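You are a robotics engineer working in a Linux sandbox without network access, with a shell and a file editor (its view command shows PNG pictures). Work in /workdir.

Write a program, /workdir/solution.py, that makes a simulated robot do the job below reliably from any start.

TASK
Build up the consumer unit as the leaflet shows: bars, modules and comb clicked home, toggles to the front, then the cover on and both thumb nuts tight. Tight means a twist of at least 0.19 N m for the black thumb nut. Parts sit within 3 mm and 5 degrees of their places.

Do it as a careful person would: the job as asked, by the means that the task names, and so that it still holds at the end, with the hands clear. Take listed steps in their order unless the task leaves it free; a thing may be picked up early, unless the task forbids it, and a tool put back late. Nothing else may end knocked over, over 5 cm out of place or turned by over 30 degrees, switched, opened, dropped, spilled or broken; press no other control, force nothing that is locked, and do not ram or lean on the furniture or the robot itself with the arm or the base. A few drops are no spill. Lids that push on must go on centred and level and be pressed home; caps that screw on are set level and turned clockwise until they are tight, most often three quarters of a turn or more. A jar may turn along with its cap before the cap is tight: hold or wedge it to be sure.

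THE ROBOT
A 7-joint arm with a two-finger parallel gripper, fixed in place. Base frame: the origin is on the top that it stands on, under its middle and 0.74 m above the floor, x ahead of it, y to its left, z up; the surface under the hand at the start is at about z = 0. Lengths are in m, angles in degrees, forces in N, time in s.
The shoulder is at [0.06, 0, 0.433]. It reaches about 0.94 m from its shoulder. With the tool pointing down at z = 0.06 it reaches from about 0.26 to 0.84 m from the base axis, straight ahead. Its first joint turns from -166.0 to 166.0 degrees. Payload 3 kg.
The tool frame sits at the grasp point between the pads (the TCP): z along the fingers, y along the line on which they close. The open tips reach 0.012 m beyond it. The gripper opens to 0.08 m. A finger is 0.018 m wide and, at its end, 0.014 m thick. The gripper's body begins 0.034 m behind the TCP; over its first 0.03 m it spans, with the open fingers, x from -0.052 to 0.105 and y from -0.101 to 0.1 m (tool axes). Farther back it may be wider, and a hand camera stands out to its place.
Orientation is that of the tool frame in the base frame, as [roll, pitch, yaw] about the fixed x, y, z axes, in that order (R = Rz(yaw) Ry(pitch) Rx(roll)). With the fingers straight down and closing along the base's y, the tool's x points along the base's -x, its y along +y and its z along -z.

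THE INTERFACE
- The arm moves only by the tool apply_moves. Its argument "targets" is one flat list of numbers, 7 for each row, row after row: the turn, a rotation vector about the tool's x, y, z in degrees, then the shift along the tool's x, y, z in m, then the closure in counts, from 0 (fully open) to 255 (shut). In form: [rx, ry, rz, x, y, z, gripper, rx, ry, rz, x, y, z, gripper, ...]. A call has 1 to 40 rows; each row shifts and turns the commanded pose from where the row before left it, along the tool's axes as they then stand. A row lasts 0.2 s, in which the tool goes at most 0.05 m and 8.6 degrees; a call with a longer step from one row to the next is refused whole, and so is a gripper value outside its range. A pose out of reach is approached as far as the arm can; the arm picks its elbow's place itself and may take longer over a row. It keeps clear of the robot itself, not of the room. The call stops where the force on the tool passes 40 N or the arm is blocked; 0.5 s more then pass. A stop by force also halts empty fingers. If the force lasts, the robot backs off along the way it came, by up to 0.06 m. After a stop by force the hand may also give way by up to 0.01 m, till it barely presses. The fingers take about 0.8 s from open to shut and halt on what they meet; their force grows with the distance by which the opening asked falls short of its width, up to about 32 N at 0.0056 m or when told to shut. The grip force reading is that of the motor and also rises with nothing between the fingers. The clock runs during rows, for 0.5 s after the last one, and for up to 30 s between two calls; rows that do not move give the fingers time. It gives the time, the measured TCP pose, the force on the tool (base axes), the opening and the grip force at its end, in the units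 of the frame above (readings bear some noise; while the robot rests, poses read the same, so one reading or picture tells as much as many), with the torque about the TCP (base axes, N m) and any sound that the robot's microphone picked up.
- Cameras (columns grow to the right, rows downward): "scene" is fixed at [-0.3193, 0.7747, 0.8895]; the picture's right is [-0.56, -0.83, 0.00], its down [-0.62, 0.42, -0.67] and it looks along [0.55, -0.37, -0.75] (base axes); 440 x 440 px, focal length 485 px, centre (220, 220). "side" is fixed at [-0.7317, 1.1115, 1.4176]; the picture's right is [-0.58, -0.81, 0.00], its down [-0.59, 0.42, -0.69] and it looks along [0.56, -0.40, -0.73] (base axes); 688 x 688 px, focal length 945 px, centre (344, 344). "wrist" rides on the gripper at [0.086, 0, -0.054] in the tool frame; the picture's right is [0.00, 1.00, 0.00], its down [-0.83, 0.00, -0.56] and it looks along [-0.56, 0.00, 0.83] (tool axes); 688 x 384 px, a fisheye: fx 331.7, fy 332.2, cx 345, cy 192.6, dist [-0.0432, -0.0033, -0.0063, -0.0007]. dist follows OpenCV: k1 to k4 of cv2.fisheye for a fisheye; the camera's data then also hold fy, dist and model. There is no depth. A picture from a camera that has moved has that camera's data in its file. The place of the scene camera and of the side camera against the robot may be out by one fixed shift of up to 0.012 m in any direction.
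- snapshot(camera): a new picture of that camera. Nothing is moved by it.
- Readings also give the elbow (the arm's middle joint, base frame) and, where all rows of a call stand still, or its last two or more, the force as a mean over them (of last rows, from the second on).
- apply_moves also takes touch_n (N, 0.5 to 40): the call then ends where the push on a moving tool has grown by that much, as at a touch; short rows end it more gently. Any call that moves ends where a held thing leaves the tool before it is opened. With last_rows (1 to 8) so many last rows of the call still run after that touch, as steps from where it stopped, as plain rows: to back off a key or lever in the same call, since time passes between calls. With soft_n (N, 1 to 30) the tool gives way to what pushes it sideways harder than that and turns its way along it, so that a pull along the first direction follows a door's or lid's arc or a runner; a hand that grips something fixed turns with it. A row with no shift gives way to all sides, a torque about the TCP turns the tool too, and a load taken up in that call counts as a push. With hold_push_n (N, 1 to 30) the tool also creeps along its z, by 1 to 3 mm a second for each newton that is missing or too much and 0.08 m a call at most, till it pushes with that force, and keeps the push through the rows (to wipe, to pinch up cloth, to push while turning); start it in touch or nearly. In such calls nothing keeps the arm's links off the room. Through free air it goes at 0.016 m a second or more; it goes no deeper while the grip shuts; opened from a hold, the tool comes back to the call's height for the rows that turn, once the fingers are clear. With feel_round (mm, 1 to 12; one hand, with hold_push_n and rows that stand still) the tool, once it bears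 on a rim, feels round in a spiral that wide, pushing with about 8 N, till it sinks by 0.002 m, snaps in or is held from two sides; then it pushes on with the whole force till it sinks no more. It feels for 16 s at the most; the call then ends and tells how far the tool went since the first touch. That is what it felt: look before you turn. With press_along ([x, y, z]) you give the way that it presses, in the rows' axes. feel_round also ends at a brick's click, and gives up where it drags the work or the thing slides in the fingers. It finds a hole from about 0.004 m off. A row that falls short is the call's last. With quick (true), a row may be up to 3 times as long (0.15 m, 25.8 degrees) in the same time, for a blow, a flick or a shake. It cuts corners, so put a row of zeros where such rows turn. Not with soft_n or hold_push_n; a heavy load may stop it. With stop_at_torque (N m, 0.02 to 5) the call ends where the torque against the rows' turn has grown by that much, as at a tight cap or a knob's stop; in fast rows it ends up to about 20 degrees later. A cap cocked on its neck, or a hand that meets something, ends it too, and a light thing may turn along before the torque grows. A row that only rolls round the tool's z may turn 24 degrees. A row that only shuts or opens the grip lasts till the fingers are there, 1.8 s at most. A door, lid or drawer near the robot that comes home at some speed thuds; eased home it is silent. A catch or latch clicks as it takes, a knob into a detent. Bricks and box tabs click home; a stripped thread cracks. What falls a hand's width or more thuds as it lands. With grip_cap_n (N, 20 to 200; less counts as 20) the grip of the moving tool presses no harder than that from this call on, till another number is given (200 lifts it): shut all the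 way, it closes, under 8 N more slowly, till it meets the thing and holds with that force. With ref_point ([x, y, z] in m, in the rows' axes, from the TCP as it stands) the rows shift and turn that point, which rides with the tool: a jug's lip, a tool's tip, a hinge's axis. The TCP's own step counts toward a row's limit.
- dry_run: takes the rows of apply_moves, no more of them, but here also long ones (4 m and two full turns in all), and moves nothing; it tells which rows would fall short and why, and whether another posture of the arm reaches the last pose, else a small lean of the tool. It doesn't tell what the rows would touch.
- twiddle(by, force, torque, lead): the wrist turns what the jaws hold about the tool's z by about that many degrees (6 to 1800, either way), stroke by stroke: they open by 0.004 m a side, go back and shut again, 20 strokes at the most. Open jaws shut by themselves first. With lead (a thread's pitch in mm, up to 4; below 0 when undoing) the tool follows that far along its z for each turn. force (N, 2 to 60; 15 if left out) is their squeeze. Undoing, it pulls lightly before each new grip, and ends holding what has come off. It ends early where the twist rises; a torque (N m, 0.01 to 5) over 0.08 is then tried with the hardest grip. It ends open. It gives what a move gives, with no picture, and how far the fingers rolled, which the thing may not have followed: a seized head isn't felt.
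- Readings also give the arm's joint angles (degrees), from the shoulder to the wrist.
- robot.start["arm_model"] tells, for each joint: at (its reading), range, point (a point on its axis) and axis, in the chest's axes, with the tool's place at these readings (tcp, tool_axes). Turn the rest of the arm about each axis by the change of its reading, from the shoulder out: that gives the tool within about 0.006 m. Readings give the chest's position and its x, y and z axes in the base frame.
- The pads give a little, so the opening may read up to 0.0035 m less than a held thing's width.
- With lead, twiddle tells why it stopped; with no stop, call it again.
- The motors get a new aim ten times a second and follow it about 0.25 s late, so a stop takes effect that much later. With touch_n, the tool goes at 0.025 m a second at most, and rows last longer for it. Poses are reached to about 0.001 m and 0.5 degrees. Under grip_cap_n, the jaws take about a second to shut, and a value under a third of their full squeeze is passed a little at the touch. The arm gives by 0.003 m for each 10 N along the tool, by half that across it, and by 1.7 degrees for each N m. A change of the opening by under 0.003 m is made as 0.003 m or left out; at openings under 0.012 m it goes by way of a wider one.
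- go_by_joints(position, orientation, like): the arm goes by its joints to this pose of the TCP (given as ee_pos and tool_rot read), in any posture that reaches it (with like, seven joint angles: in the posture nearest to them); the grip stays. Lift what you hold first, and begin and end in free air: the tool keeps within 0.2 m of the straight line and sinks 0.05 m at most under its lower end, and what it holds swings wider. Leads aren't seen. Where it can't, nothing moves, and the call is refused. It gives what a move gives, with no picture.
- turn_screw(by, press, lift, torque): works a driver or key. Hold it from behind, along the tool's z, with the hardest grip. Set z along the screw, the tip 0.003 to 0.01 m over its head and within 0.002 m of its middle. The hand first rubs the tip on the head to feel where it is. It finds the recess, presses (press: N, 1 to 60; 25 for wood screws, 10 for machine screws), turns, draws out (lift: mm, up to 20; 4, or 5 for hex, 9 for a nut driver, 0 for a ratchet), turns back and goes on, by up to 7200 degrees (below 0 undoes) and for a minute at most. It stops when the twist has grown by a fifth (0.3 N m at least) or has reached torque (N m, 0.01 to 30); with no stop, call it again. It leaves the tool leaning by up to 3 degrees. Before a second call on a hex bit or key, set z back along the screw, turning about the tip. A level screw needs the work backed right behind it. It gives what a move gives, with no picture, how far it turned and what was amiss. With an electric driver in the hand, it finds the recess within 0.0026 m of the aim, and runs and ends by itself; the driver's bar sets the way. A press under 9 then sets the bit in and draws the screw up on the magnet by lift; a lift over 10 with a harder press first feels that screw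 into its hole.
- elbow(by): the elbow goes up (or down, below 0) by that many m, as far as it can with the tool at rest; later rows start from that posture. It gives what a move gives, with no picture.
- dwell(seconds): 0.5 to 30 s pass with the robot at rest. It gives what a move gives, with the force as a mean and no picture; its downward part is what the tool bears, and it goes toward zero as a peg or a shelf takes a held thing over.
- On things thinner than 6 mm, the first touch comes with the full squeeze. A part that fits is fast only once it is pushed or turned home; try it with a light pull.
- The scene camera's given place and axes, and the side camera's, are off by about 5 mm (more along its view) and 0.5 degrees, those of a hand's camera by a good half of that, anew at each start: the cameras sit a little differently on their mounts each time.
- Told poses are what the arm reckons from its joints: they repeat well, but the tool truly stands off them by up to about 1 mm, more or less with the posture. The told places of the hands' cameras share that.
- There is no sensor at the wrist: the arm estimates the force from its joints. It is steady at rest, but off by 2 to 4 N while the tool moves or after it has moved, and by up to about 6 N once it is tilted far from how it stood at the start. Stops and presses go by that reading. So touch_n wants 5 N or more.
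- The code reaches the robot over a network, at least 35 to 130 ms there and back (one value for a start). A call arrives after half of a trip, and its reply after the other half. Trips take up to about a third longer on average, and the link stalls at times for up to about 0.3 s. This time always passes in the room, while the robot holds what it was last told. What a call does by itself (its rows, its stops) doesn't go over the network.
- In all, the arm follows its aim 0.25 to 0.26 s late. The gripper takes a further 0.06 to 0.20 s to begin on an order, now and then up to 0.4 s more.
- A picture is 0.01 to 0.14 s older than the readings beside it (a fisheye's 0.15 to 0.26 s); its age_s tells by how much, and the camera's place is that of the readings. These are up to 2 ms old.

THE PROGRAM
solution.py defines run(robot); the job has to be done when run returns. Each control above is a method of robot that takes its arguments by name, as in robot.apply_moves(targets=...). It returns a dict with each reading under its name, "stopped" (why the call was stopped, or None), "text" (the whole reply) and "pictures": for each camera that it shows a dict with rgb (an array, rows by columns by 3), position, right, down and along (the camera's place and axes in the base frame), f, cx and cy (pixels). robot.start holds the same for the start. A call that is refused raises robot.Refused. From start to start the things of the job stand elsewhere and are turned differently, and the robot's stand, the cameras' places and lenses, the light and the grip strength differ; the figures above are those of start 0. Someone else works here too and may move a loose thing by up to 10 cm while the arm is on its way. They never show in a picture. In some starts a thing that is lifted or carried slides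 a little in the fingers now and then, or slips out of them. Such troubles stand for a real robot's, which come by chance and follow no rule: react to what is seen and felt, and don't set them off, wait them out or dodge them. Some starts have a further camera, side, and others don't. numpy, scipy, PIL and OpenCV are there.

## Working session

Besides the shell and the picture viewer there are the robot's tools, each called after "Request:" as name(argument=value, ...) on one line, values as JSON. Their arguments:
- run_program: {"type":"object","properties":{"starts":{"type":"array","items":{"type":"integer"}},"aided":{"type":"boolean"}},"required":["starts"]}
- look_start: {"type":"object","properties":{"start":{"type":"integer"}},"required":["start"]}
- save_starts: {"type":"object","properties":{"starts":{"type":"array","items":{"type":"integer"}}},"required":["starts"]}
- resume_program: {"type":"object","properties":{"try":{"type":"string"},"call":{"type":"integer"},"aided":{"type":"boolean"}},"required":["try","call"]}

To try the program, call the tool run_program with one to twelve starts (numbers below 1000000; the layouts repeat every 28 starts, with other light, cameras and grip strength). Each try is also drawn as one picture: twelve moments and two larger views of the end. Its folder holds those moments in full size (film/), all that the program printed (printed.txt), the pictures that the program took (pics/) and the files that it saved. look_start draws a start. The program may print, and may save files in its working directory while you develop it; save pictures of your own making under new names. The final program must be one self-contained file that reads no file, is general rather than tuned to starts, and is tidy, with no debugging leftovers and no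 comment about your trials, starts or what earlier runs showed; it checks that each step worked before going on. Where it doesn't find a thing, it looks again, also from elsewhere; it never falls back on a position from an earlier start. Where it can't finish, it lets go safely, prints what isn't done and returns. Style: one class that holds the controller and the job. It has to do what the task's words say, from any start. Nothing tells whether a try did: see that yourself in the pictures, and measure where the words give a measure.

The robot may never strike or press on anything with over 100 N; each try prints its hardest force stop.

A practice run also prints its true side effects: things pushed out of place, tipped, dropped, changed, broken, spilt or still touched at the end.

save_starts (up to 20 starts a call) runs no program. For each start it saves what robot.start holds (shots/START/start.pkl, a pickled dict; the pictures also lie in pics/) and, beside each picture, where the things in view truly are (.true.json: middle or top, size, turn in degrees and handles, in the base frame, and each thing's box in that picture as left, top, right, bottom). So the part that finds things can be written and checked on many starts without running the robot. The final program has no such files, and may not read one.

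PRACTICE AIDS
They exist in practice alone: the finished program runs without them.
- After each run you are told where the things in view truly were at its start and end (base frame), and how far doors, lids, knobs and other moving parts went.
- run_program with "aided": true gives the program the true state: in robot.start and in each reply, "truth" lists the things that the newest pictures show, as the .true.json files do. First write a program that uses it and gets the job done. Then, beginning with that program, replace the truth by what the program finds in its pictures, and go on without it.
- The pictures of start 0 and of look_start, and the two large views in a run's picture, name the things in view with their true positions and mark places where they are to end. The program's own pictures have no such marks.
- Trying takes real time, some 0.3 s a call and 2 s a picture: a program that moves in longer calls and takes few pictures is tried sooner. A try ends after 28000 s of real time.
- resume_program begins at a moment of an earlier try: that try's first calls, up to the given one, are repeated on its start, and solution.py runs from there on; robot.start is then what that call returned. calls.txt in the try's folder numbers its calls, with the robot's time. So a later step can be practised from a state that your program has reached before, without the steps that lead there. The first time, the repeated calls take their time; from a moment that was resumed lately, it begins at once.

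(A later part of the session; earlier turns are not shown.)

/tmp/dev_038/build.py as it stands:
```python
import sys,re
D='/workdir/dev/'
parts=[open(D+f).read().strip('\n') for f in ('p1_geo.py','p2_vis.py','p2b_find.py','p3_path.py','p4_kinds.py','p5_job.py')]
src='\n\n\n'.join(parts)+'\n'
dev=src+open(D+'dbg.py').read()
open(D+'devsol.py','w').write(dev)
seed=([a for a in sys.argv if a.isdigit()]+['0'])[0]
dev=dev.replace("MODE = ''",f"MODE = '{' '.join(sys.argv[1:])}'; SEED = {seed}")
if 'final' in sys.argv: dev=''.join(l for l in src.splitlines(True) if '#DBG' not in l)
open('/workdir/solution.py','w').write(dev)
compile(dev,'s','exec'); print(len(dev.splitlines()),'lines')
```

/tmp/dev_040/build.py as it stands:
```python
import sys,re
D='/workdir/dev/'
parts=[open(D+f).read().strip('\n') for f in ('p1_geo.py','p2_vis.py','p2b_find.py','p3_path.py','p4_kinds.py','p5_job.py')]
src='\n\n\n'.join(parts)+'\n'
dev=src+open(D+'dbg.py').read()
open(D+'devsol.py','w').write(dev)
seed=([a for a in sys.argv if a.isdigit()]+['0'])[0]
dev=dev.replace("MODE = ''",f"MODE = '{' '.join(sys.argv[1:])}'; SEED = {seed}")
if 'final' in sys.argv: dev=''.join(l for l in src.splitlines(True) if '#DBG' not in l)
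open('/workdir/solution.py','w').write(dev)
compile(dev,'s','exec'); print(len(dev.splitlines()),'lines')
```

```bash
cd /workdir; ls -d runs/*_start{19,47,75,103} 2>/dev/null; grep -n "== ('cover'" -A60 runs/038_start75/notes.txt | grep -v "pic \|call " | cut -c1-170 | head -70; sed -n 376,394p dev/p5_job.py; sed -n 409,513p dev/p5_job.py; sed -n 594,662p dev/p5_job.py
```

```text
runs/014_start19
runs/018_start19
runs/024_start19
runs/025_start47
runs/027_start47
runs/038_start75
289:== ('cover', (0, 0, 30.5)) 0 615.6 [70.1, 18.5, -7.7, 159.2, 42.3, 4.2, 18.8]
291-  plan thumb nut -0.27 [ 0.4  10.46  0.01 79.54  0.    0.  ] 0.041 seat [ 0.  0. 20.] [ 0.  0. 20.]
292-   dry: would fall short: row 5, 7 (row 5: the arm would meet the robot's body; short by 0.004 m and 0.0 degrees; another posture of the arm reaches the last pose)
293-   dry: would fall short: row 5, 7 (row 5: the arm would meet the robot's body; short by 0.005 m and 0.0 degrees; another posture of the arm reaches the last pose)
294-  plan thumb nut 6.87 [  0.13  36.54   0.02 -36.54  29.77  40.17] 0.041 (130, 360, 0, 92) [29.67 -4.41  3.  ] [29.67 -4.41  3.  ]
295-   dry: would fall short: row 5, 7 (row 5: the arm would meet the robot's body; short by 0.004 m and 0.0 degrees; another posture of the arm reaches the last pose)
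296-   dry: would fall short: row 5, 7 (row 5: the arm would meet the robot's body; short by 0.005 m and 0.0 degrees; another posture of the arm reaches the last pose)
297-  plan thumb nut 6.87 [  0.13  36.54   0.02 -36.54  29.77  40.17] 0.041 (130, 360, 0, 92) [29.67 -4.41  3.  ] [29.67 -4.41  3.  ]
299-  search thumb nut [(0.21, (158, 75, 0, -174), 0, 0), (0.18, (104, 79, 0, -123), 0, 0), (0.18, (104, 61, 0, -113), 0, 0)]
303-  search unit [(0.55, (324, 295, 0, -88), 0, 0), (0.12, (319, 297, 0, -118), 0, 0), (0.09, (373, 290, 0, -95), 0, 0)]
304-  search thumb nut [(0.47, (158, 76, 0, 6), 0, 0), (0.46, (158, 76, 0, 108), 0, 0), (0.43, (169, 72, 13, 2), 90, 1)]
305-   dry: would fall short: row 11, 13 (row 11: the arm would meet the robot's body; short by 0.005 m and 0.0 degrees; another posture of the arm reaches the last pose)
306-   dry: would fall short: row 11, 13 (row 11: the arm would meet the robot's body; short by 0.006 m and 0.0 degrees; another posture of the arm reaches the last pose)
307-  plan thumb nut 5.9 [  0.13  36.7    0.02 -36.7   29.88  40.09] 0.041 (130, 360, 0, 92) [29.69 -4.33  3.  ] [29.69 -4.33  3.  ]
309-  search thumb nut [(0.33, (158, 76, 0, -91), 0, 0), (0.29, (158, 75, 0, -95), 1, 3), (0.28, (168, 72, 13, -162), 90, 1)]
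310-   dry: would fall short: row 2, 4 (row 2: the arm would meet the robot's body; short by 0.004 m and 0.0 degrees; another posture of the arm reaches the last pose)
311-   dry: would fall short: row 2, 4 (row 2: the arm would meet the robot's body; short by 0.006 m and 0.0 degrees; another posture of the arm reaches the last pose)
312-  plan thumb nut 5.9 [  0.13  36.67   0.02 -36.67  29.86  40.1 ] 0.041 (130, 360, 0, 92) [29.68 -4.35  3.  ] [29.68 -4.35  3.  ]
314-   in hand [-0.01  0.23 -0.2  -0.22  1.2  -0.04] 0.4 0.4
315-  plan cover -0.34 [  0.33 -28.45   0.06  37.12  -0.     0.  ] 0.027 seat [ 0.  0. 20.] [ 0.  0. 20.]
317-  search cover [(0.8, (338, -101, 0, 9), 0, 0), (0.79, (338, -101, 0, -171), 0, 0), (0.79, (338, -101, 0, -171), 0, 0)]
318-  plan cover -1.34 [  0.33 -28.52   0.06  37.19   0.    -0.  ] 0.027 seat [ 0.  0. 20.] [ 0.  0. 20.]
320-   in hand [ 0.5  -0.07  0.2   0.22  0.2  -0.16] 0.81 
321-   unit [ 0.32  0.2   0.   -0.   -0.   -0.05] 0.41
323-   in hand [ 0.04  0.23  0.21 -0.06  0.03  0.02] 0.83 
324-   error [-0.76  0.14 -0.05 -0.13  0.06  0.1 ] 0.9 unit [ 0.01  0.27  0.23 -0.08  0.09  0.03]
326-   in hand [-0.01 -0.09  0.04 -0.03  0.02 -0.02] 0.83 
327-   error [-0.74  0.03  0.06 -0.16  0.06  0.11] 0.89 unit [-0.12  0.21  0.13 -0.09  0.11  0.  ]
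329-   in hand [-0.52  0.27 -0.05  0.08 -0.07 -0.  ] 0.84 
330-   error [-0.06 -0.13 -0.6   0.1  -0.06  0.07] 0.34 unit [-0.15  0.24  0.1  -0.11  0.12  0.04]
331-   lowered [-0.52  0.12  0.79  0.3   0.04  0.07] [1.6, 1.2, -2.2] None
332-   lowered [-0.32 -0.09  0.69  0.3   0.04  0.17] [0.9, 0.7, 0.3] None
334-   seated [-0.25 -0.27  0.51  0.14  0.03  0.1 ] 0.85
335-== ('thumb nut', (-150, 0, 74.8)) 0 764.1 [41.8, 19.6, 1.0, 147.7, -0.8, 12.8, -48.7]
337-  plan thumb nut -0.27 [ 0.4  10.46  0.01 79.54  0.    0.  ] 0.041 seat [ 0.  0. 20.] [ 0.  0. 20.]
339-  search thumb nut [(0.51, (459, 73, 0, 5), 0, 0), (0.05, (383, 121, 0, 28), 0, 0), (0.04, (416, 106, 0, -166), 0, 0)]
340-  plan thumb nut -1.27 [ 0.41 10.34  0.01 79.66  0.    0.  ] 0.041 seat [ 0.  0. 20.] [ 0.  0. 20.]
342-   in hand [-0.05  0.23  0.04  0.09  0.41  0.01] 0.72 
343-   unit [-0.08  0.27 -0.    0.   -0.    0.05] 0.81
345-   in hand [ 0.47 -0.   -0.06 -0.01  0.24 -0.  ] 0.71 
346-   error [ 0.42 -0.22 -0.14  0.28 -0.13  0.18] 0.44 unit [-0.23 -0.09  0.24  0.09 -0.03 -0.04]
347-   lowered [ 0.2  -0.01  5.96  0.28 -0.13  0.18] [0.8, 1.8, 1.3] None
348-   stopped: stopped in row 6: it sank and bears again, or is held from two sides; the commanded pose is now the measured o [1.0, -1.5, 1.9]
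349-   felt [ 0.39 -0.97  5.66  0.48 -0.23  0.08] stopped in row 6: it sank and bears again, or is held from two sides; the commanded pose is now the measured one [1.0, -

    def way_out(self, T, load, bodies, sideways):
        """A clear way from a pose up into free air that first goes at least so far sideways."""
        groups = [([part], group, room([part], T, group, margin, False) - 0.001)
                  for part in load for group, margin in ((bodies[:1], 0.012), (bodies[1:], 0.003))]
        starts = [] if sideways else [0.02 * UP, -0.02 * T[:3, 2], 0.02 * (X + UP)]
        starts += [length * turn(angle) @ outward(T) + 0.003 * UP
                   for length in (0.03, 0.06, 0.09) if length >= sideways for angle in (0, 45, -45, 90, -90)]
        lift = max(0.06, 0.11 - T[2, 3])
        for first, spread in product(starts, (0.6, 0) if stretch(shifted(T, lift * UP)) < 0.25 else (0, 0.6)):
            near = shifted(T, first)
            far = shifted(near, (lift - first[2]) * (UP + spread * outward(T)))
            way = [near, far, eased(lifted(load, far, TRAVEL_HEIGHT))]
            poses = (P for A, B in zip([T] + way, way) for P in line(A, B, 0.01))
            if all(map(self.reaches, way)) and all(room(part, P, group, needed, False) >= needed
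                                                   for P in poses for part, group, needed in groups):
                return way
        return None

    def free_spots(self, thing):
        """Places with bare table round them; the roomy ones near the thing come first."""
        size, bodies, spots = norm(np.ptp(thing.shape.bounds, axis=0)[:2]) / 2, self.bodies(thing), []
        for spot, inland in self.spots:
            free = min(gap_to_shape(shape, apply(inv(T), [spot + 0.01 * UP]), 1.0) for shape, T in bodies)
            spare = min(free - 0.025, inland - 0.06) - size
            if spare > 0:
                awkward = 2 * max(0, abs(norm((spot - SHOULDER)[:2]) - 0.45) - 0.08)
                spots.append((norm(spot - middle(thing.shape, thing.T)) - 6 * min(spare, 0.05) + awkward, spot))
        return [spot for _, spot in sorted(spots, key=lambda s: s[0])]

    def at_ease(self, T, width, bodies):
        """Whether the hand has room at T and over it, and the arm has some reach to spare."""
        hand = self.load(width + 0.016)[:1]
        return (within_reach(T, 15, 0.03) and not strained(T) and abs(bearing(wrist_at(T)) + 10) < 100
                and not self.misgivings(T)
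                and all(self.wrist_room(P) > 0.03 and room(hand, P, bodies, 0.01, False) >= 0.01
                        for P in (T, shifted(T, 0.1 * UP))))

    def misgivings(self, T):
        """A cost for a tool pose that is like those at which a step has failed."""
        return sum(3 * (T[:3, 2] @ miss[:3, 2] > 0.97) + (T[:3, 0] @ miss[:3, 0] > 0.8)
                   for miss in self.misses if norm((T - miss)[:3, 3]) < 0.015)

    def stages(self, thing, rest):
        """Frames on the table in which a thing in this rest can be taken on to the next stage."""
        bodies = self.bodies(thing)
        frames = (pose(spot, self.unit.T[:3, :3] @ turn(angle))
                  for spot in self.free_spots(thing) for angle in (0, 45, -45, 90, -90, 135, -135, 180))
        return list(islice((F for F in frames if not any(alike_poses(F, used, 0.05, 10) for used in thing.stages)
                            and any(self.at_ease(F @ T, width, bodies) for T, width in exits(thing.kind, rest))), 64))

    def stage_for(self, thing, tool, width, frames, ways):
        """A pose on the table for a gripped thing, in one of these ways; frames keeps the stages found so far."""
        bodies = self.bodies(thing)
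        for rest, T, _ in ways:
            if id(rest) not in frames:
                frames[id(rest)] = self.stages(thing, rest)
            for F in frames[id(rest)]:
                if self.at_ease(F @ T @ tool, width, bodies):
                    return Record(T=F @ T, frame=F, rest=rest)
        return None

    def grip_options(self, thing, goal):
        """The grips on a thing that are within reach, the best first."""
        options, hand, stand = [], hand_shape(0.04), self.bodies()[:1]
        for grip, T, rise in grips_at(thing.kind, thing.T):
            if not self.reaches(T):
                continue
            seats = grip.seats and rise < 0.001 and goal is not None
            (cost, seat), ways = self.seat_for(thing, goal, grip.T) if seats else (0, None), []
            if seat is None:
                ways = list(islice(rests_for(thing.kind, inv(thing.T) @ T, grip.width), 2))
                ways = [way for way in ways if way[0].rank == ways[0][0].rank]
                if not ways:
                    continue
                cost = 5 + 3 * ways[0][0].rank + ways[0][2] / 20
            _, _, _, heading, *lean = to_polar(T)
            cost += 60 * (rise - clearance(hand, T, stand, 0.006)) + grip.cost
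            cost += norm(lean) / 40 + abs(heading - 45) / 400 + abs(T[2, 1])
            cost += 40 * max(0, 0.29 - stretch(T)) + 20 * max(0, stretch(T) - 0.69)
            cost += 8 * strained(T) + self.misgivings(T)
            cost -= self.aim is not None and alike_poses(T, self.aim, 0.008, 4)
            options.append(Record(cost=cost, T=T, width=grip.width, seat=seat, ways=ways))
        return sorted(options, key=lambda option: option.cost)

    def opening_for(self, thing, T, width, margin):
        """An opening with which the hand fits round a thing at T, if there is one."""
        stand, *others = self.bodies(thing)
        for gap in (width + 0.016, width + 0.005 + margin):
            hand = self.load(gap)
            if (fits_round(thing.kind, inv(thing.T) @ T, gap) and room(hand, T, others, margin, False) >= margin
                    and room(hand, shifted(T, 0.012 * X), [stand]) > 0):
                return gap
        return None

    def plans(self, thing, goal):
        """Ways to take a thing: so that it can be fitted at the goal, or else put down in a better place."""
        frames = {}
        for margin, option in product((0.003, 0.0005), self.grip_options(thing, goal)):
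            T, width = option.T, option.width
            gap, in_hand = self.opening_for(thing, T, width, margin), inv(T) @ thing.T
            stage = gap and self.stage_for(thing, inv(in_hand), width, frames, option.ways)
            if not gap or option.ways and not stage:
                continue
            for sideways in (0, 0.03, 0.09):
                down = self.way_out(T, self.load(gap), self.bodies(), sideways)
                up = down and self.way_out(T, self.load(width) + [(thing.shape, in_hand)], self.bodies(thing), sideways)
                if not up:
                    break
                yield Record(**vars(option), gap=gap, stage=stage, top=down[2], above=down[1],
                             way_down=[down[1], down[0], T], way_up=up)

    def plan(self, thing, goal):
        """The best way to take a thing that the arm can follow, if there is one."""
        for plan in islice(self.plans(thing, goal), 60):
            near = alike_poses(self.tool, plan.above, 0.04, 30)
            way_in = [] if near else arc(self.tool, plan.top)[::-3][::-1]
            if self.can_follow(way_in + plan.way_down + plan.way_up):
                note("  plan", thing.name, round(plan.cost, 2), to_polar(plan.T).round(2), round(plan.gap, 3), "seat" if plan.stage is None else flat(plan.stage.T), (plan.way_down[-2] - plan.T)[:3, 3] * 1e3, (plan.way_up[0] - plan.T)[:3, 3] * 1e3)  #DBG
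                return plan
        return None

    # ------------------------------------------------------------ handling

    def drags(self, thing):
        """Ways to draw a thing to where it can be taken: the way down onto it, and the shift."""
        hand, bodies, alone = self.load(0), self.bodies(thing), [(thing.shape, np.eye(4))]
        grips = [(T, grip.width) for grip, T, _ in grips_at(thing.kind, thing.T) if T[2, 2] < -0.997]
        needed = room(alone, thing.T, bodies, 0.003, False) - 0.001
        touches = []
        for (roll, pitch), heading in product(DRAG_LEANS, range(0, 360, 20)):
            T = tool_down(middle(thing.shape, thing.T), heading) @ pose(axes=turn(1, [roll, pitch, 0]))
            while room(hand, T, [(thing.shape, thing.T)]) < 0:
                T = shifted(T, 0.002 * UP)
            if self.reaches(T) and not self.misgivings(T) and room(hand, T, bodies, 0.004) >= 0.004:
                touches.append(T)
        for length, angle in product((0.03, 0.06, 0.1, 0.15, 0.22, 0.3), range(0, 360, 15)):
            shift = length * self.unit.T[:3, :3] @ turn(angle) @ X
            steps = np.linspace(0, 1, int(length * 200))[1:, None] * shift
            if (any(norm(spot - middle(thing.shape, thing.T) - shift) < inland - 0.05 for spot, inland in self.spots)
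                    and all(room(alone, shifted(thing.T, s), bodies, 0.003, False) >= needed for s in steps)
                    and any(self.at_ease(shifted(T, shift), width, bodies) for T, width in grips)):
                for T in touches:
                    clear = (room(hand, shifted(T, s), bodies, 0.004) > 0.003 for s in steps[::2])
                    way = self.reaches(shifted(T, shift)) and all(clear) and self.way_out(T, hand, self.bodies(), 0)
                    if way:
                        yield way[::-1] + [T], shift

    def drag(self, thing):
        """Draws a thing into the open with the shut fingertips pressed on it; tells whether there was a way."""
        for way, shift in islice(self.drags(thing), 20):
            if self.can_follow(arc(self.tool, way[0])[::-3][::-1] + way + [shifted(way[-1], shift)]):
                note("  drag", thing.name, to_polar(way[-1]), shift * 1e3, flat(thing.T))  #DBG
                self.closure, self.aim = 255, way[-1]
                self.move(way[0])
                self.follow(way[1:-1] + [shifted(way[-1], 0.005 * UP)], 0.015, touch_n=12)
                self.send(rows_along([self.tool, shifted(way[-1], -0.006 * UP)], 255, 0.001), touch_n=6)
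                self.send(rows_along([self.tool, shifted(self.tool, shift)], 255, 0.006), hold_push_n=8)
                self.rise(0.17)
                self.aim = None
                self.find_again(thing)
                return True
        return False

    def make_room(self, thing):
        """Sets aside the nearest neighbour of a thing that can be taken, or else draws the thing away."""
        def distance(other):
            return clearance(thing.shape, thing.T, [(other.shape, other.T)], 0.08)

        for other in sorted(self.small_parts(), key=distance):
            if other is not thing and distance(other) < 0.08 and self.plan(other, None):
                return self.set_aside(other)
        self.drag(thing)

    def bring_out_nuts(self):
        """Sets aside the nuts that could not be taken from above with the cover on."""
        cover = self.cover
        for nut in [thing for thing in self.loose_things() if thing.name == "thumb nut"]:
            on_table, cover.T = cover.T, self.unit.T @ place_of(STEPS[-3])
            later = self.plan(nut, place_of(STEPS[-1]))
            cover.T = on_table
            if (later is None or later.seat is None) and self.plan(nut, None):
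                self.set_aside(nut)

    def fetch(self, thing, goal):
        """Takes a thing so that it can be fitted; gives its pose in the unit."""
        for _ in range(6):
            plan = self.take(thing, goal)
            if plan.seat is not None:
                return plan.seat
            self.put_down(plan.stage)
        raise RuntimeError(f"no grip suits the {thing.name}")
```

View /workdir/runs/047_start13375/film.png

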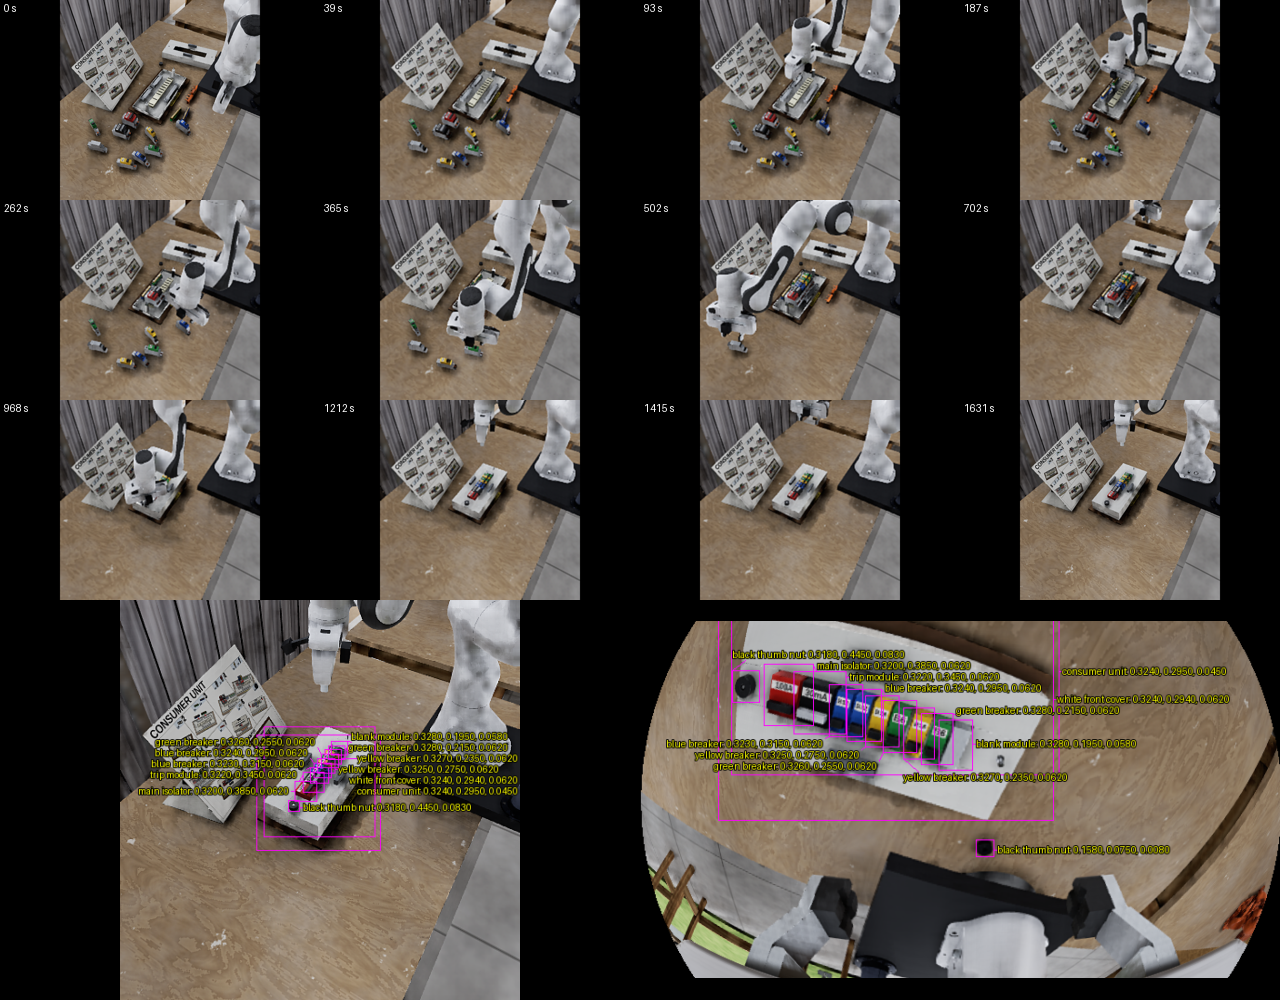

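```bash
cd /workdir && python3 dev/build.py && grep -c dry runs/047_start13375/calls.txt; awk '{print $0}' runs/047_start13375/calls.txt | sed -n 330,400p | cut -c1-60 | tr '\n' ';'; echo; cat dev/tool.py; grep -n "STAND" dev/p*.py; sed -n 1,57p dev/p3_path.py
```

```text
1925 lines
40
330 581.2 s apply_moves;331 581.3 s snapshot;332 582.9 s apply_moves;333 585.1 s apply_moves;334 586.1 s apply_moves;335 587.7 s apply_moves;336 587.9 s dry_run;337 590.7 s apply_moves;338 591.6 s elbow;339 593.0 s apply_moves;340 593.1 s snapshot;341 594.0 s dry_run;342 594.8 s apply_moves;343 598.8 s apply_moves;344 599.9 s apply_moves;345 602.3 s apply_moves;346 603.2 s elbow;347 606.4 s apply_moves;348 607.3 s elbow;349 609.3 s apply_moves;350 610.2 s elbow;351 610.2 s snapshot;352 613.5 s apply_moves;353 613.6 s snapshot;354 616.7 s apply_moves;355 619.3 s apply_moves;356 620.3 s apply_moves;357 621.7 s apply_moves;358 621.8 s snapshot;359 629.2 s dry_run;360 629.3 s dry_run;361 630.6 s dry_run;362 630.8 s dry_run;363 631.6 s elbow;364 635.0 s apply_moves;365 636.4 s elbow;366 637.7 s apply_moves;367 638.6 s elbow;368 639.8 s apply_moves;369 639.9 s snapshot;370 646.1 s apply_moves;371 647.6 s apply_moves;372 648.4 s apply_moves;373 653.7 s apply_moves;374 654.6 s elbow;375 654.7 s snapshot;376 655.6 s elbow;377 659.4 s apply_moves;378 660.5 s elbow;379 663.6 s apply_moves;380 665.4 s elbow;381 665.5 s snapshot;382 671.3 s apply_moves;383 671.4 s snapshot;384 687.1 s dry_run;385 697.1 s dry_run;386 697.3 s dry_run;387 702.5 s apply_moves;388 706.7 s apply_moves;389 707.5 s elbow;390 709.1 s apply_moves;391 709.2 s snapshot;392 724.6 s dry_run;393 725.4 s apply_moves;394 728.9 s apply_moves;395 729.9 s apply_moves;396 732.1 s apply_moves;397 735.3 s apply_moves;398 738.0 s apply_moves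;399 738.1 s snapshot;400 741.0 s apply_moves;
import os,sys,pickle,glob; os.environ['ECHO']='1'
sys.path.insert(0,'/workdir/dev')
exec(open('/workdir/dev/devsol.py').read())
from vw import mont,up
def rec(run):
    d=f'/workdir/runs/{run}'; R=pickle.load(open(d+'/rec.pkl','rb'))
    fs=sorted(glob.glob(d+'/pics/*_wrist.png'),key=lambda f:int(f.split('/')[-1].split('_')[0])); snaps=[r for n,_,r in R['log'] if n=='snapshot']
    for f,r in zip(fs[len(fs)-len(snaps):],snaps): r['pictures']['wrist']['rgb']=cv2.imread(f)[...,::-1].copy()
    return R
def toolof(r): return pose(r['ee_pos'],Rotation.from_euler('xyz',r['tool_rot'],degrees=True).as_matrix())
def pics(R):
    out=[]; last=R['start']
    for i,(n,k,r) in enumerate(R['log']):
        if n=='snapshot': out.append(Record(pic=r['pictures']['wrist'],read=last,call=i,truth=r.get('truth')))
        elif isinstance(r,dict) and 'ee_pos' in r and n!='dry_run': last=r
    return out
def viewof(p,wood,mount): return make_view(p.pic,wood,mount,[(hand_shape(round(p.read['finger_gap']+.002,3)),toolof(p.read))])
def overlay(view,bodies,k=2,others=[],col=(255,0,255)):
    im=cv2.resize(np.clip(view.image,0,255).astype(np.uint8),None,fx=k,fy=k,interpolation=cv2.INTER_CUBIC)
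    for j,(sh,T) in enumerate(bodies):
        i=visible_edges(view,sh,T,others+[b for m,b in enumerate(bodies) if m!=j])[0]
        for u,v in project(view,apply(T,sh.points[i])): cv2.circle(im,(int((u+.5)*k),int((v+.5)*k)),0 if k<2 else 1,col,-1)
    return im[...,::-1]
def show(ims,nc=2,name='m'): cv2.imwrite(f'/workdir/v/{name}.png',mont(ims,nc))
class Replay:
    class Refused(Exception): pass
    def __init__(s,R,stop=None): s.start=R['start']; s.log=R['log']; s.i=0; s.stop=stop
    def __getattr__(s,name):
        def f(**k):
            if s.i==s.stop or s.i>=len(s.log): raise KeyboardInterrupt
            n,kk,r=s.log[s.i]; s.i+=1
            if n!=name: print('diverged',s.i,n,name); raise KeyboardInterrupt
            return r
        return f
def restore(R,k):
    """Job as at checkpoint k, fed from the record."""
    st=R['states'][k]; rp=Replay(R); job=Job(Proxy(rp)); job.mount,job.wood,job.closure=st['mount'],st['wood'],st['closure']
    left=list(job.things); job.things=[]
    for name,T,ri in st['things']:
        t=next(t for t in left if t.name==name); left=[x for x in left if x is not t]; t.T=T; t.rest=(t.kind.rests+[ASKEW])[ri]; t.known=st["known"][len(job.things)] if "known" in st else T is not None; job.things.append(t)
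    for name,place in STEPS[:len(left)]: job.unit.shape=joined(job.unit.shape,KINDS[name].shape,np.divide(place,1000))
    for t in job.things: t.goal=None
    if 'spots' in st: job.spots=st['spots']
    elif k: job.spots=restore(R,0).spots
    else: job.map_table([viewof(p,job.wood,job.mount) for p in pics(R)[:12]])
    rp.i=st['call']; job.robot.log=list(R['log'][:st['call']]); job.reading=[r for n,_,r in R['log'][:st['call']] if n not in('snapshot','dry_run')][-1]
    return job
def survey015(s):
    L=pickle.load(open(f'/workdir/runs/015_start{s}/log.pkl','rb')); T=pickle.load(open(f'/workdir/runs/015_start{s}/truth.pkl','rb'))
    return [Record(pic=l['pic'],read=l['read']) for l in L],T
def calls(R,a,b):
    for i,(n,k,r) in enumerate(R['log'][a:b],a):
        if n in('snapshot',): continue
        if n=='dry_run': print(i,'dry',r['text'][:200]); continue
        print(i,n[:5],len(k.get('targets',[]))//7,{a:b for a,b in k.items() if a!='targets'} or '',r['time_s'],(toolof(r)[:3,3]*1e3).round(1),to_polar(toolof(r))[3:].round(1),r['wrist_force'],r['finger_gap'],np.round(r['joint angles']).astype(int),(r['stopped'] or '')[:160],{x:r[x] for x in r if 'reach' in x or 'heard' in x} or '')
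NAMES={'consumer unit':'unit','white front cover':'cover','blue neutral bar':'neutral bar','green earth bar':'earth bar','orange busbar comb':'comb','black thumb nut':'thumb nut'}
def layout(s):
    import json
    best={}
    for f in glob.glob(f'/workdir/shots/{s}/pics/*.true.json'):
        d=json.load(open(f)); d=d if isinstance(d,list) else d.get('things',d)
        for t in d: best[(t['name'],tuple(t['centre']))]=t
    return list(best.values())
def tpose(t):
    T=pose([*t['centre'][:2],0],turn(t['yaw']))
    return T@pose([0,-.0075,0]) if 'comb' in t['name'] else T
def truejob(s):
    job=Job(Record(start=dict(ee_pos=[.45,0,.3],tool_rot=[180,0,180],finger_gap=.08)))
    for t in layout(s):
        th=[x for x in job.things if x.name==NAMES.get(t['name'],t['name']) and x.T is None]
        if th: th[0].T=tpose(t); th[0].known=True
    job.things[2].T=job.unit.T@pose([0,.16,0]); job.things[2].T=job.things[2].T@pose(axes=job.things[2].rest.T[:3,:3])
    job.things[2].known=True; job.can_follow=lambda p:True; a=round(bearing(job.unit.T[:2,1])/45)*45; job.spots=[]
    for x,y in product(np.arange(-.15,1,.04),np.arange(-.8,.95,.04)):
        p=np.array([x,y,0]); q=turn(-a)@p; w=min(q[0]+.1,.79-q[0],q[1]+.42,1-q[1])
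        if w>.06 and .3<norm((p-SHOULDER)[:2])<.62: job.spots.append((p,w))
    return job
_ps=paint_share
def paint_share(views,paint,points): return _ps(views,paint,points) if len(views) else np.ones(np.shape(points)[:-1])
def fitted(job,n):
    for name,place in STEPS[:n]:
        t=next(t for t in job.things if t.name==name); job.things=[x for x in job.things if x is not t]
        job.unit.shape=joined(job.unit.shape,KINDS[name].shape,np.divide(place,1000))
    return job
dev/p1_geo.py:193:STAND = make_shape([box("black", (-200, 146), (-132, 217), (70, 101)), cylinder("grey", 0, 110, (0, 12)),
dev/p5_job.py:69:        bodies = [(STAND, np.eye(4))]
# ---------------------------------------------------------------- paths

def to_polar(T):
    """Radius, azimuth and height round the shoulder, and the tool's heading and lean from there."""
    offset = T[:2, 3] - SHOULDER[:2]
    axes = turn(-bearing(offset)) @ T[:3, :3] @ FINGERS_DOWN
    lean = direction(np.cross(UP, axes[:, 2])) * np.degrees(np.arccos(np.clip(axes[2, 2], -1, 1)))
    heading = (bearing(turn(-1, lean) @ axes[:, 0]) + 135) % 360 - 135
    return np.array([norm(offset), bearing(offset), T[2, 3], heading, *lean[:2]])


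def from_polar(radius, azimuth, height, heading, roll=0.0, pitch=0.0):
    place = turn(azimuth) @ [radius, 0, height] + SHOULDER * [1, 1, 0]
    return pose(place, turn(azimuth) @ turn(1, [roll, pitch, 0]) @ turn(heading) @ FINGERS_DOWN)


def wrist_at(T):
    """The wrist's place from the shoulder at a tool pose."""
    flange = T[:3, 3] - 0.207 * T[:3, 2] - SHOULDER
    return flange - 0.088 * direction(flange - (flange @ T[:3, 2]) * T[:3, 2])


def stretch(T):
    return norm(wrist_at(T))


def wrist_bend(T):
    """The sines by which the hand is bent from the forearm with the elbow up: inward and sideways."""
    wrist, d = wrist_at(T), stretch(T)
    slope = np.arccos(wrist[2] / d) + np.arccos(min(1, (d * d + 0.0476) / (0.7856 * d)))
    return (T[:3, 2] @ turn(bearing(wrist)) @ turn(np.degrees(slope) + 12.1, Y))[:2]


def strained(T):
    """Whether a pose takes the elbow or the wrist to the end of its range."""
    inward, sideways = wrist_bend(T)
    return stretch(T) < 0.225 or inward < (0.1 if abs(sideways) > 0.1 else -0.5)


def outward(T):
    return direction(np.r_[T[:2, 3] - SHOULDER[:2], 0])


def eased(T):
    """The pose, moved outward till the arm is no longer folded tightly nor its wrist straight."""
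    while stretch(T) < 0.27 or stretch(T) < 0.4 and wrist_bend(T)[0] < 0.17:
        T = shifted(T, 0.005 * outward(T))
    return T


def arc(A, B):
    """Poses from A to B along an arc round the shoulder that keeps the wrist within its range."""
    a, b = to_polar(A), to_polar(B)
    count = int(max(1, np.ceil(np.abs((b - a) / [0.03, 4, 0.03, 8, 6, 6]).max())))
    return [from_polar(*(a + (b - a) * i / count)) for i in range(1, count + 1)]
```

Request:
run_program(starts=[13375,20011])

```text
start 13375: the program ran to its end; ended at 1646 s after 643 calls; force stops 0; side effects: none; picture: runs/049_start13375/film.png
truly, at the start (base frame, m): consumer unit middle [0.325, 0.295, 0.045], turned -88.0 degrees; white front cover middle [0.339, -0.102, 0.031], turned 9.0 degrees; main isolator middle [0.353, 0.543, 0.037], turned -83.0 degrees; trip module middle [0.348, 0.619, 0.037], turned -79.0 degrees; blue breaker middle [0.108, 0.441, 0.037], turned -102.0 degrees; blue breaker middle [0.194, 0.684, 0.037], turned -92.0 degrees; yellow breaker middle [0.219, 0.559, 0.037], turned -108.0 degrees; green breaker middle [0.165, 0.622, 0.037], turned -74.0 degrees; yellow breaker middle [0.232, 0.733, 0.037], turned -71.0 degrees; green breaker middle [0.481, 0.667, 0.037], turned -112.0 degrees; blank module middle [0.394, 0.739, 0.033], turned -71.0 degrees; blue neutral bar middle [0.137, 0.357, 0.013], turned -83.0 degrees; green earth bar middle [0.182, 0.381, 0.013], turned -95.0 degrees; orange busbar comb middle [0.174, 0.209, 0.02], turned -88.0 degrees; black thumb nut middle [0.158, 0.075, 0.008], turned -120.0 degrees; black thumb nut middle [0.459, 0.073, 0.008], turned -81.0 degrees
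truly, at the end (base frame, m): consumer unit middle [0.323, 0.293, 0.045], turned -88.0 degrees; white front cover middle [0.325, 0.293, 0.062], turned 92.0 degrees; main isolator middle [0.32, 0.383, 0.062], turned -88.0 degrees; trip module middle [0.321, 0.343, 0.062], turned -88.0 degrees; blue breaker middle [0.323, 0.313, 0.062], turned -88.0 degrees; blue breaker middle [0.324, 0.293, 0.062], turned -88.0 degrees; yellow breaker middle [0.325, 0.273, 0.062], turned -88.0 degrees; green breaker middle [0.325, 0.253, 0.062], turned -88.0 degrees; yellow breaker middle [0.326, 0.233, 0.062], turned -88.0 degrees; green breaker middle [0.327, 0.213, 0.062], turned -88.0 degrees; blank module middle [0.328, 0.193, 0.058], turned -88.0 degrees; blue neutral bar middle [0.381, 0.355, 0.043], turned -88.0 degrees; green earth bar middle [0.386, 0.235, 0.043], turned -88.0 degrees; orange busbar comb middle [0.278, 0.271, 0.05], turned -88.0 degrees; black thumb nut middle [0.158, 0.075, 0.008], turned -120.0 degrees; black thumb nut middle [0.317, 0.443, 0.083], turned -100.0 degrees
Setback: the hand cannot get at the thumb nut.
Setback: the hand cannot get at the thumb nut.
Setback: the hand cannot get at the thumb nut.
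Setback: the hand cannot get at the thumb nut.
Setback: the hand cannot get at the thumb nut.
Setback: the hand cannot get at the thumb nut.
Setback: the hand cannot get at the thumb nut.
Setback: the hand cannot get at the thumb nut.
Setback: the hand cannot get at the thumb nut.
Setback: the hand cannot get at the thumb nut.
Setback: the hand cannot get at the thumb nut.
Setback: the hand cannot get at the thumb nut.
Setback: the hand cannot get at the thumb nut.
Stopped: the thumb nut could not be fitted. Not fitted: thumb nut.
time 1646.0 calls 643 cpu 573 MB 394

start 20011: the program ran to its end; ended at 1484 s after 578 calls; force stops 0; side effects: none; picture: runs/049_start20011/film.png
truly, at the start (base frame, m): consumer unit middle [0.325, 0.295, 0.045], turned -88.0 degrees; white front cover middle [0.339, -0.102, 0.031], turned 9.0 degrees; main isolator middle [0.353, 0.543, 0.037], turned -83.0 degrees; trip module middle [0.348, 0.619, 0.037], turned -79.0 degrees; blue breaker middle [0.108, 0.441, 0.037], turned -102.0 degrees; blue breaker middle [0.194, 0.684, 0.037], turned -92.0 degrees; yellow breaker middle [0.219, 0.559, 0.037], turned -108.0 degrees; green breaker middle [0.165, 0.622, 0.037], turned -74.0 degrees; yellow breaker middle [0.232, 0.733, 0.037], turned -71.0 degrees; green breaker middle [0.481, 0.667, 0.037], turned -112.0 degrees; blank module middle [0.394, 0.739, 0.033], turned -71.0 degrees; blue neutral bar middle [0.137, 0.357, 0.013], turned -83.0 degrees; green earth bar middle [0.182, 0.381, 0.013], turned -95.0 degrees; orange busbar comb middle [0.174, 0.209, 0.02], turned -88.0 degrees; black thumb nut middle [0.158, 0.075, 0.008], turned -120.0 degrees; black thumb nut middle [0.459, 0.073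, 0.008], turned -81.0 degrees
truly, at the end (base frame, m): consumer unit middle [0.324, 0.294, 0.045], turned -88.0 degrees; white front cover middle [0.324, 0.294, 0.062], turned 92.0 degrees; main isolator middle [0.321, 0.385, 0.062], turned -88.0 degrees; trip module middle [0.322, 0.345, 0.062], turned -88.0 degrees; blue breaker middle [0.324, 0.314, 0.062], turned -88.0 degrees; blue breaker middle [0.325, 0.294, 0.062], turned -88.0 degrees; yellow breaker middle [0.325, 0.274, 0.062], turned -88.0 degrees; green breaker middle [0.326, 0.254, 0.062], turned -88.0 degrees; yellow breaker middle [0.327, 0.234, 0.062], turned -88.0 degrees; green breaker middle [0.327, 0.214, 0.062], turned -88.0 degrees; blank module middle [0.328, 0.194, 0.058], turned -88.0 degrees; blue neutral bar middle [0.382, 0.356, 0.043], turned -88.0 degrees; green earth bar middle [0.386, 0.236, 0.043], turned -88.0 degrees; orange busbar comb middle [0.278, 0.273, 0.05], turned -88.0 degrees; black thumb nut middle [0.329, 0.144, 0.083], turned -73.0 degrees; black thumb nut middle [0.319, 0.444, 0.083], turned -105.0 degrees
Setback: the hand stopped 103 mm and 1 degrees short.
The consumer unit is built up.
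time 1484.3 calls 578 cpu 302 MB 565
```

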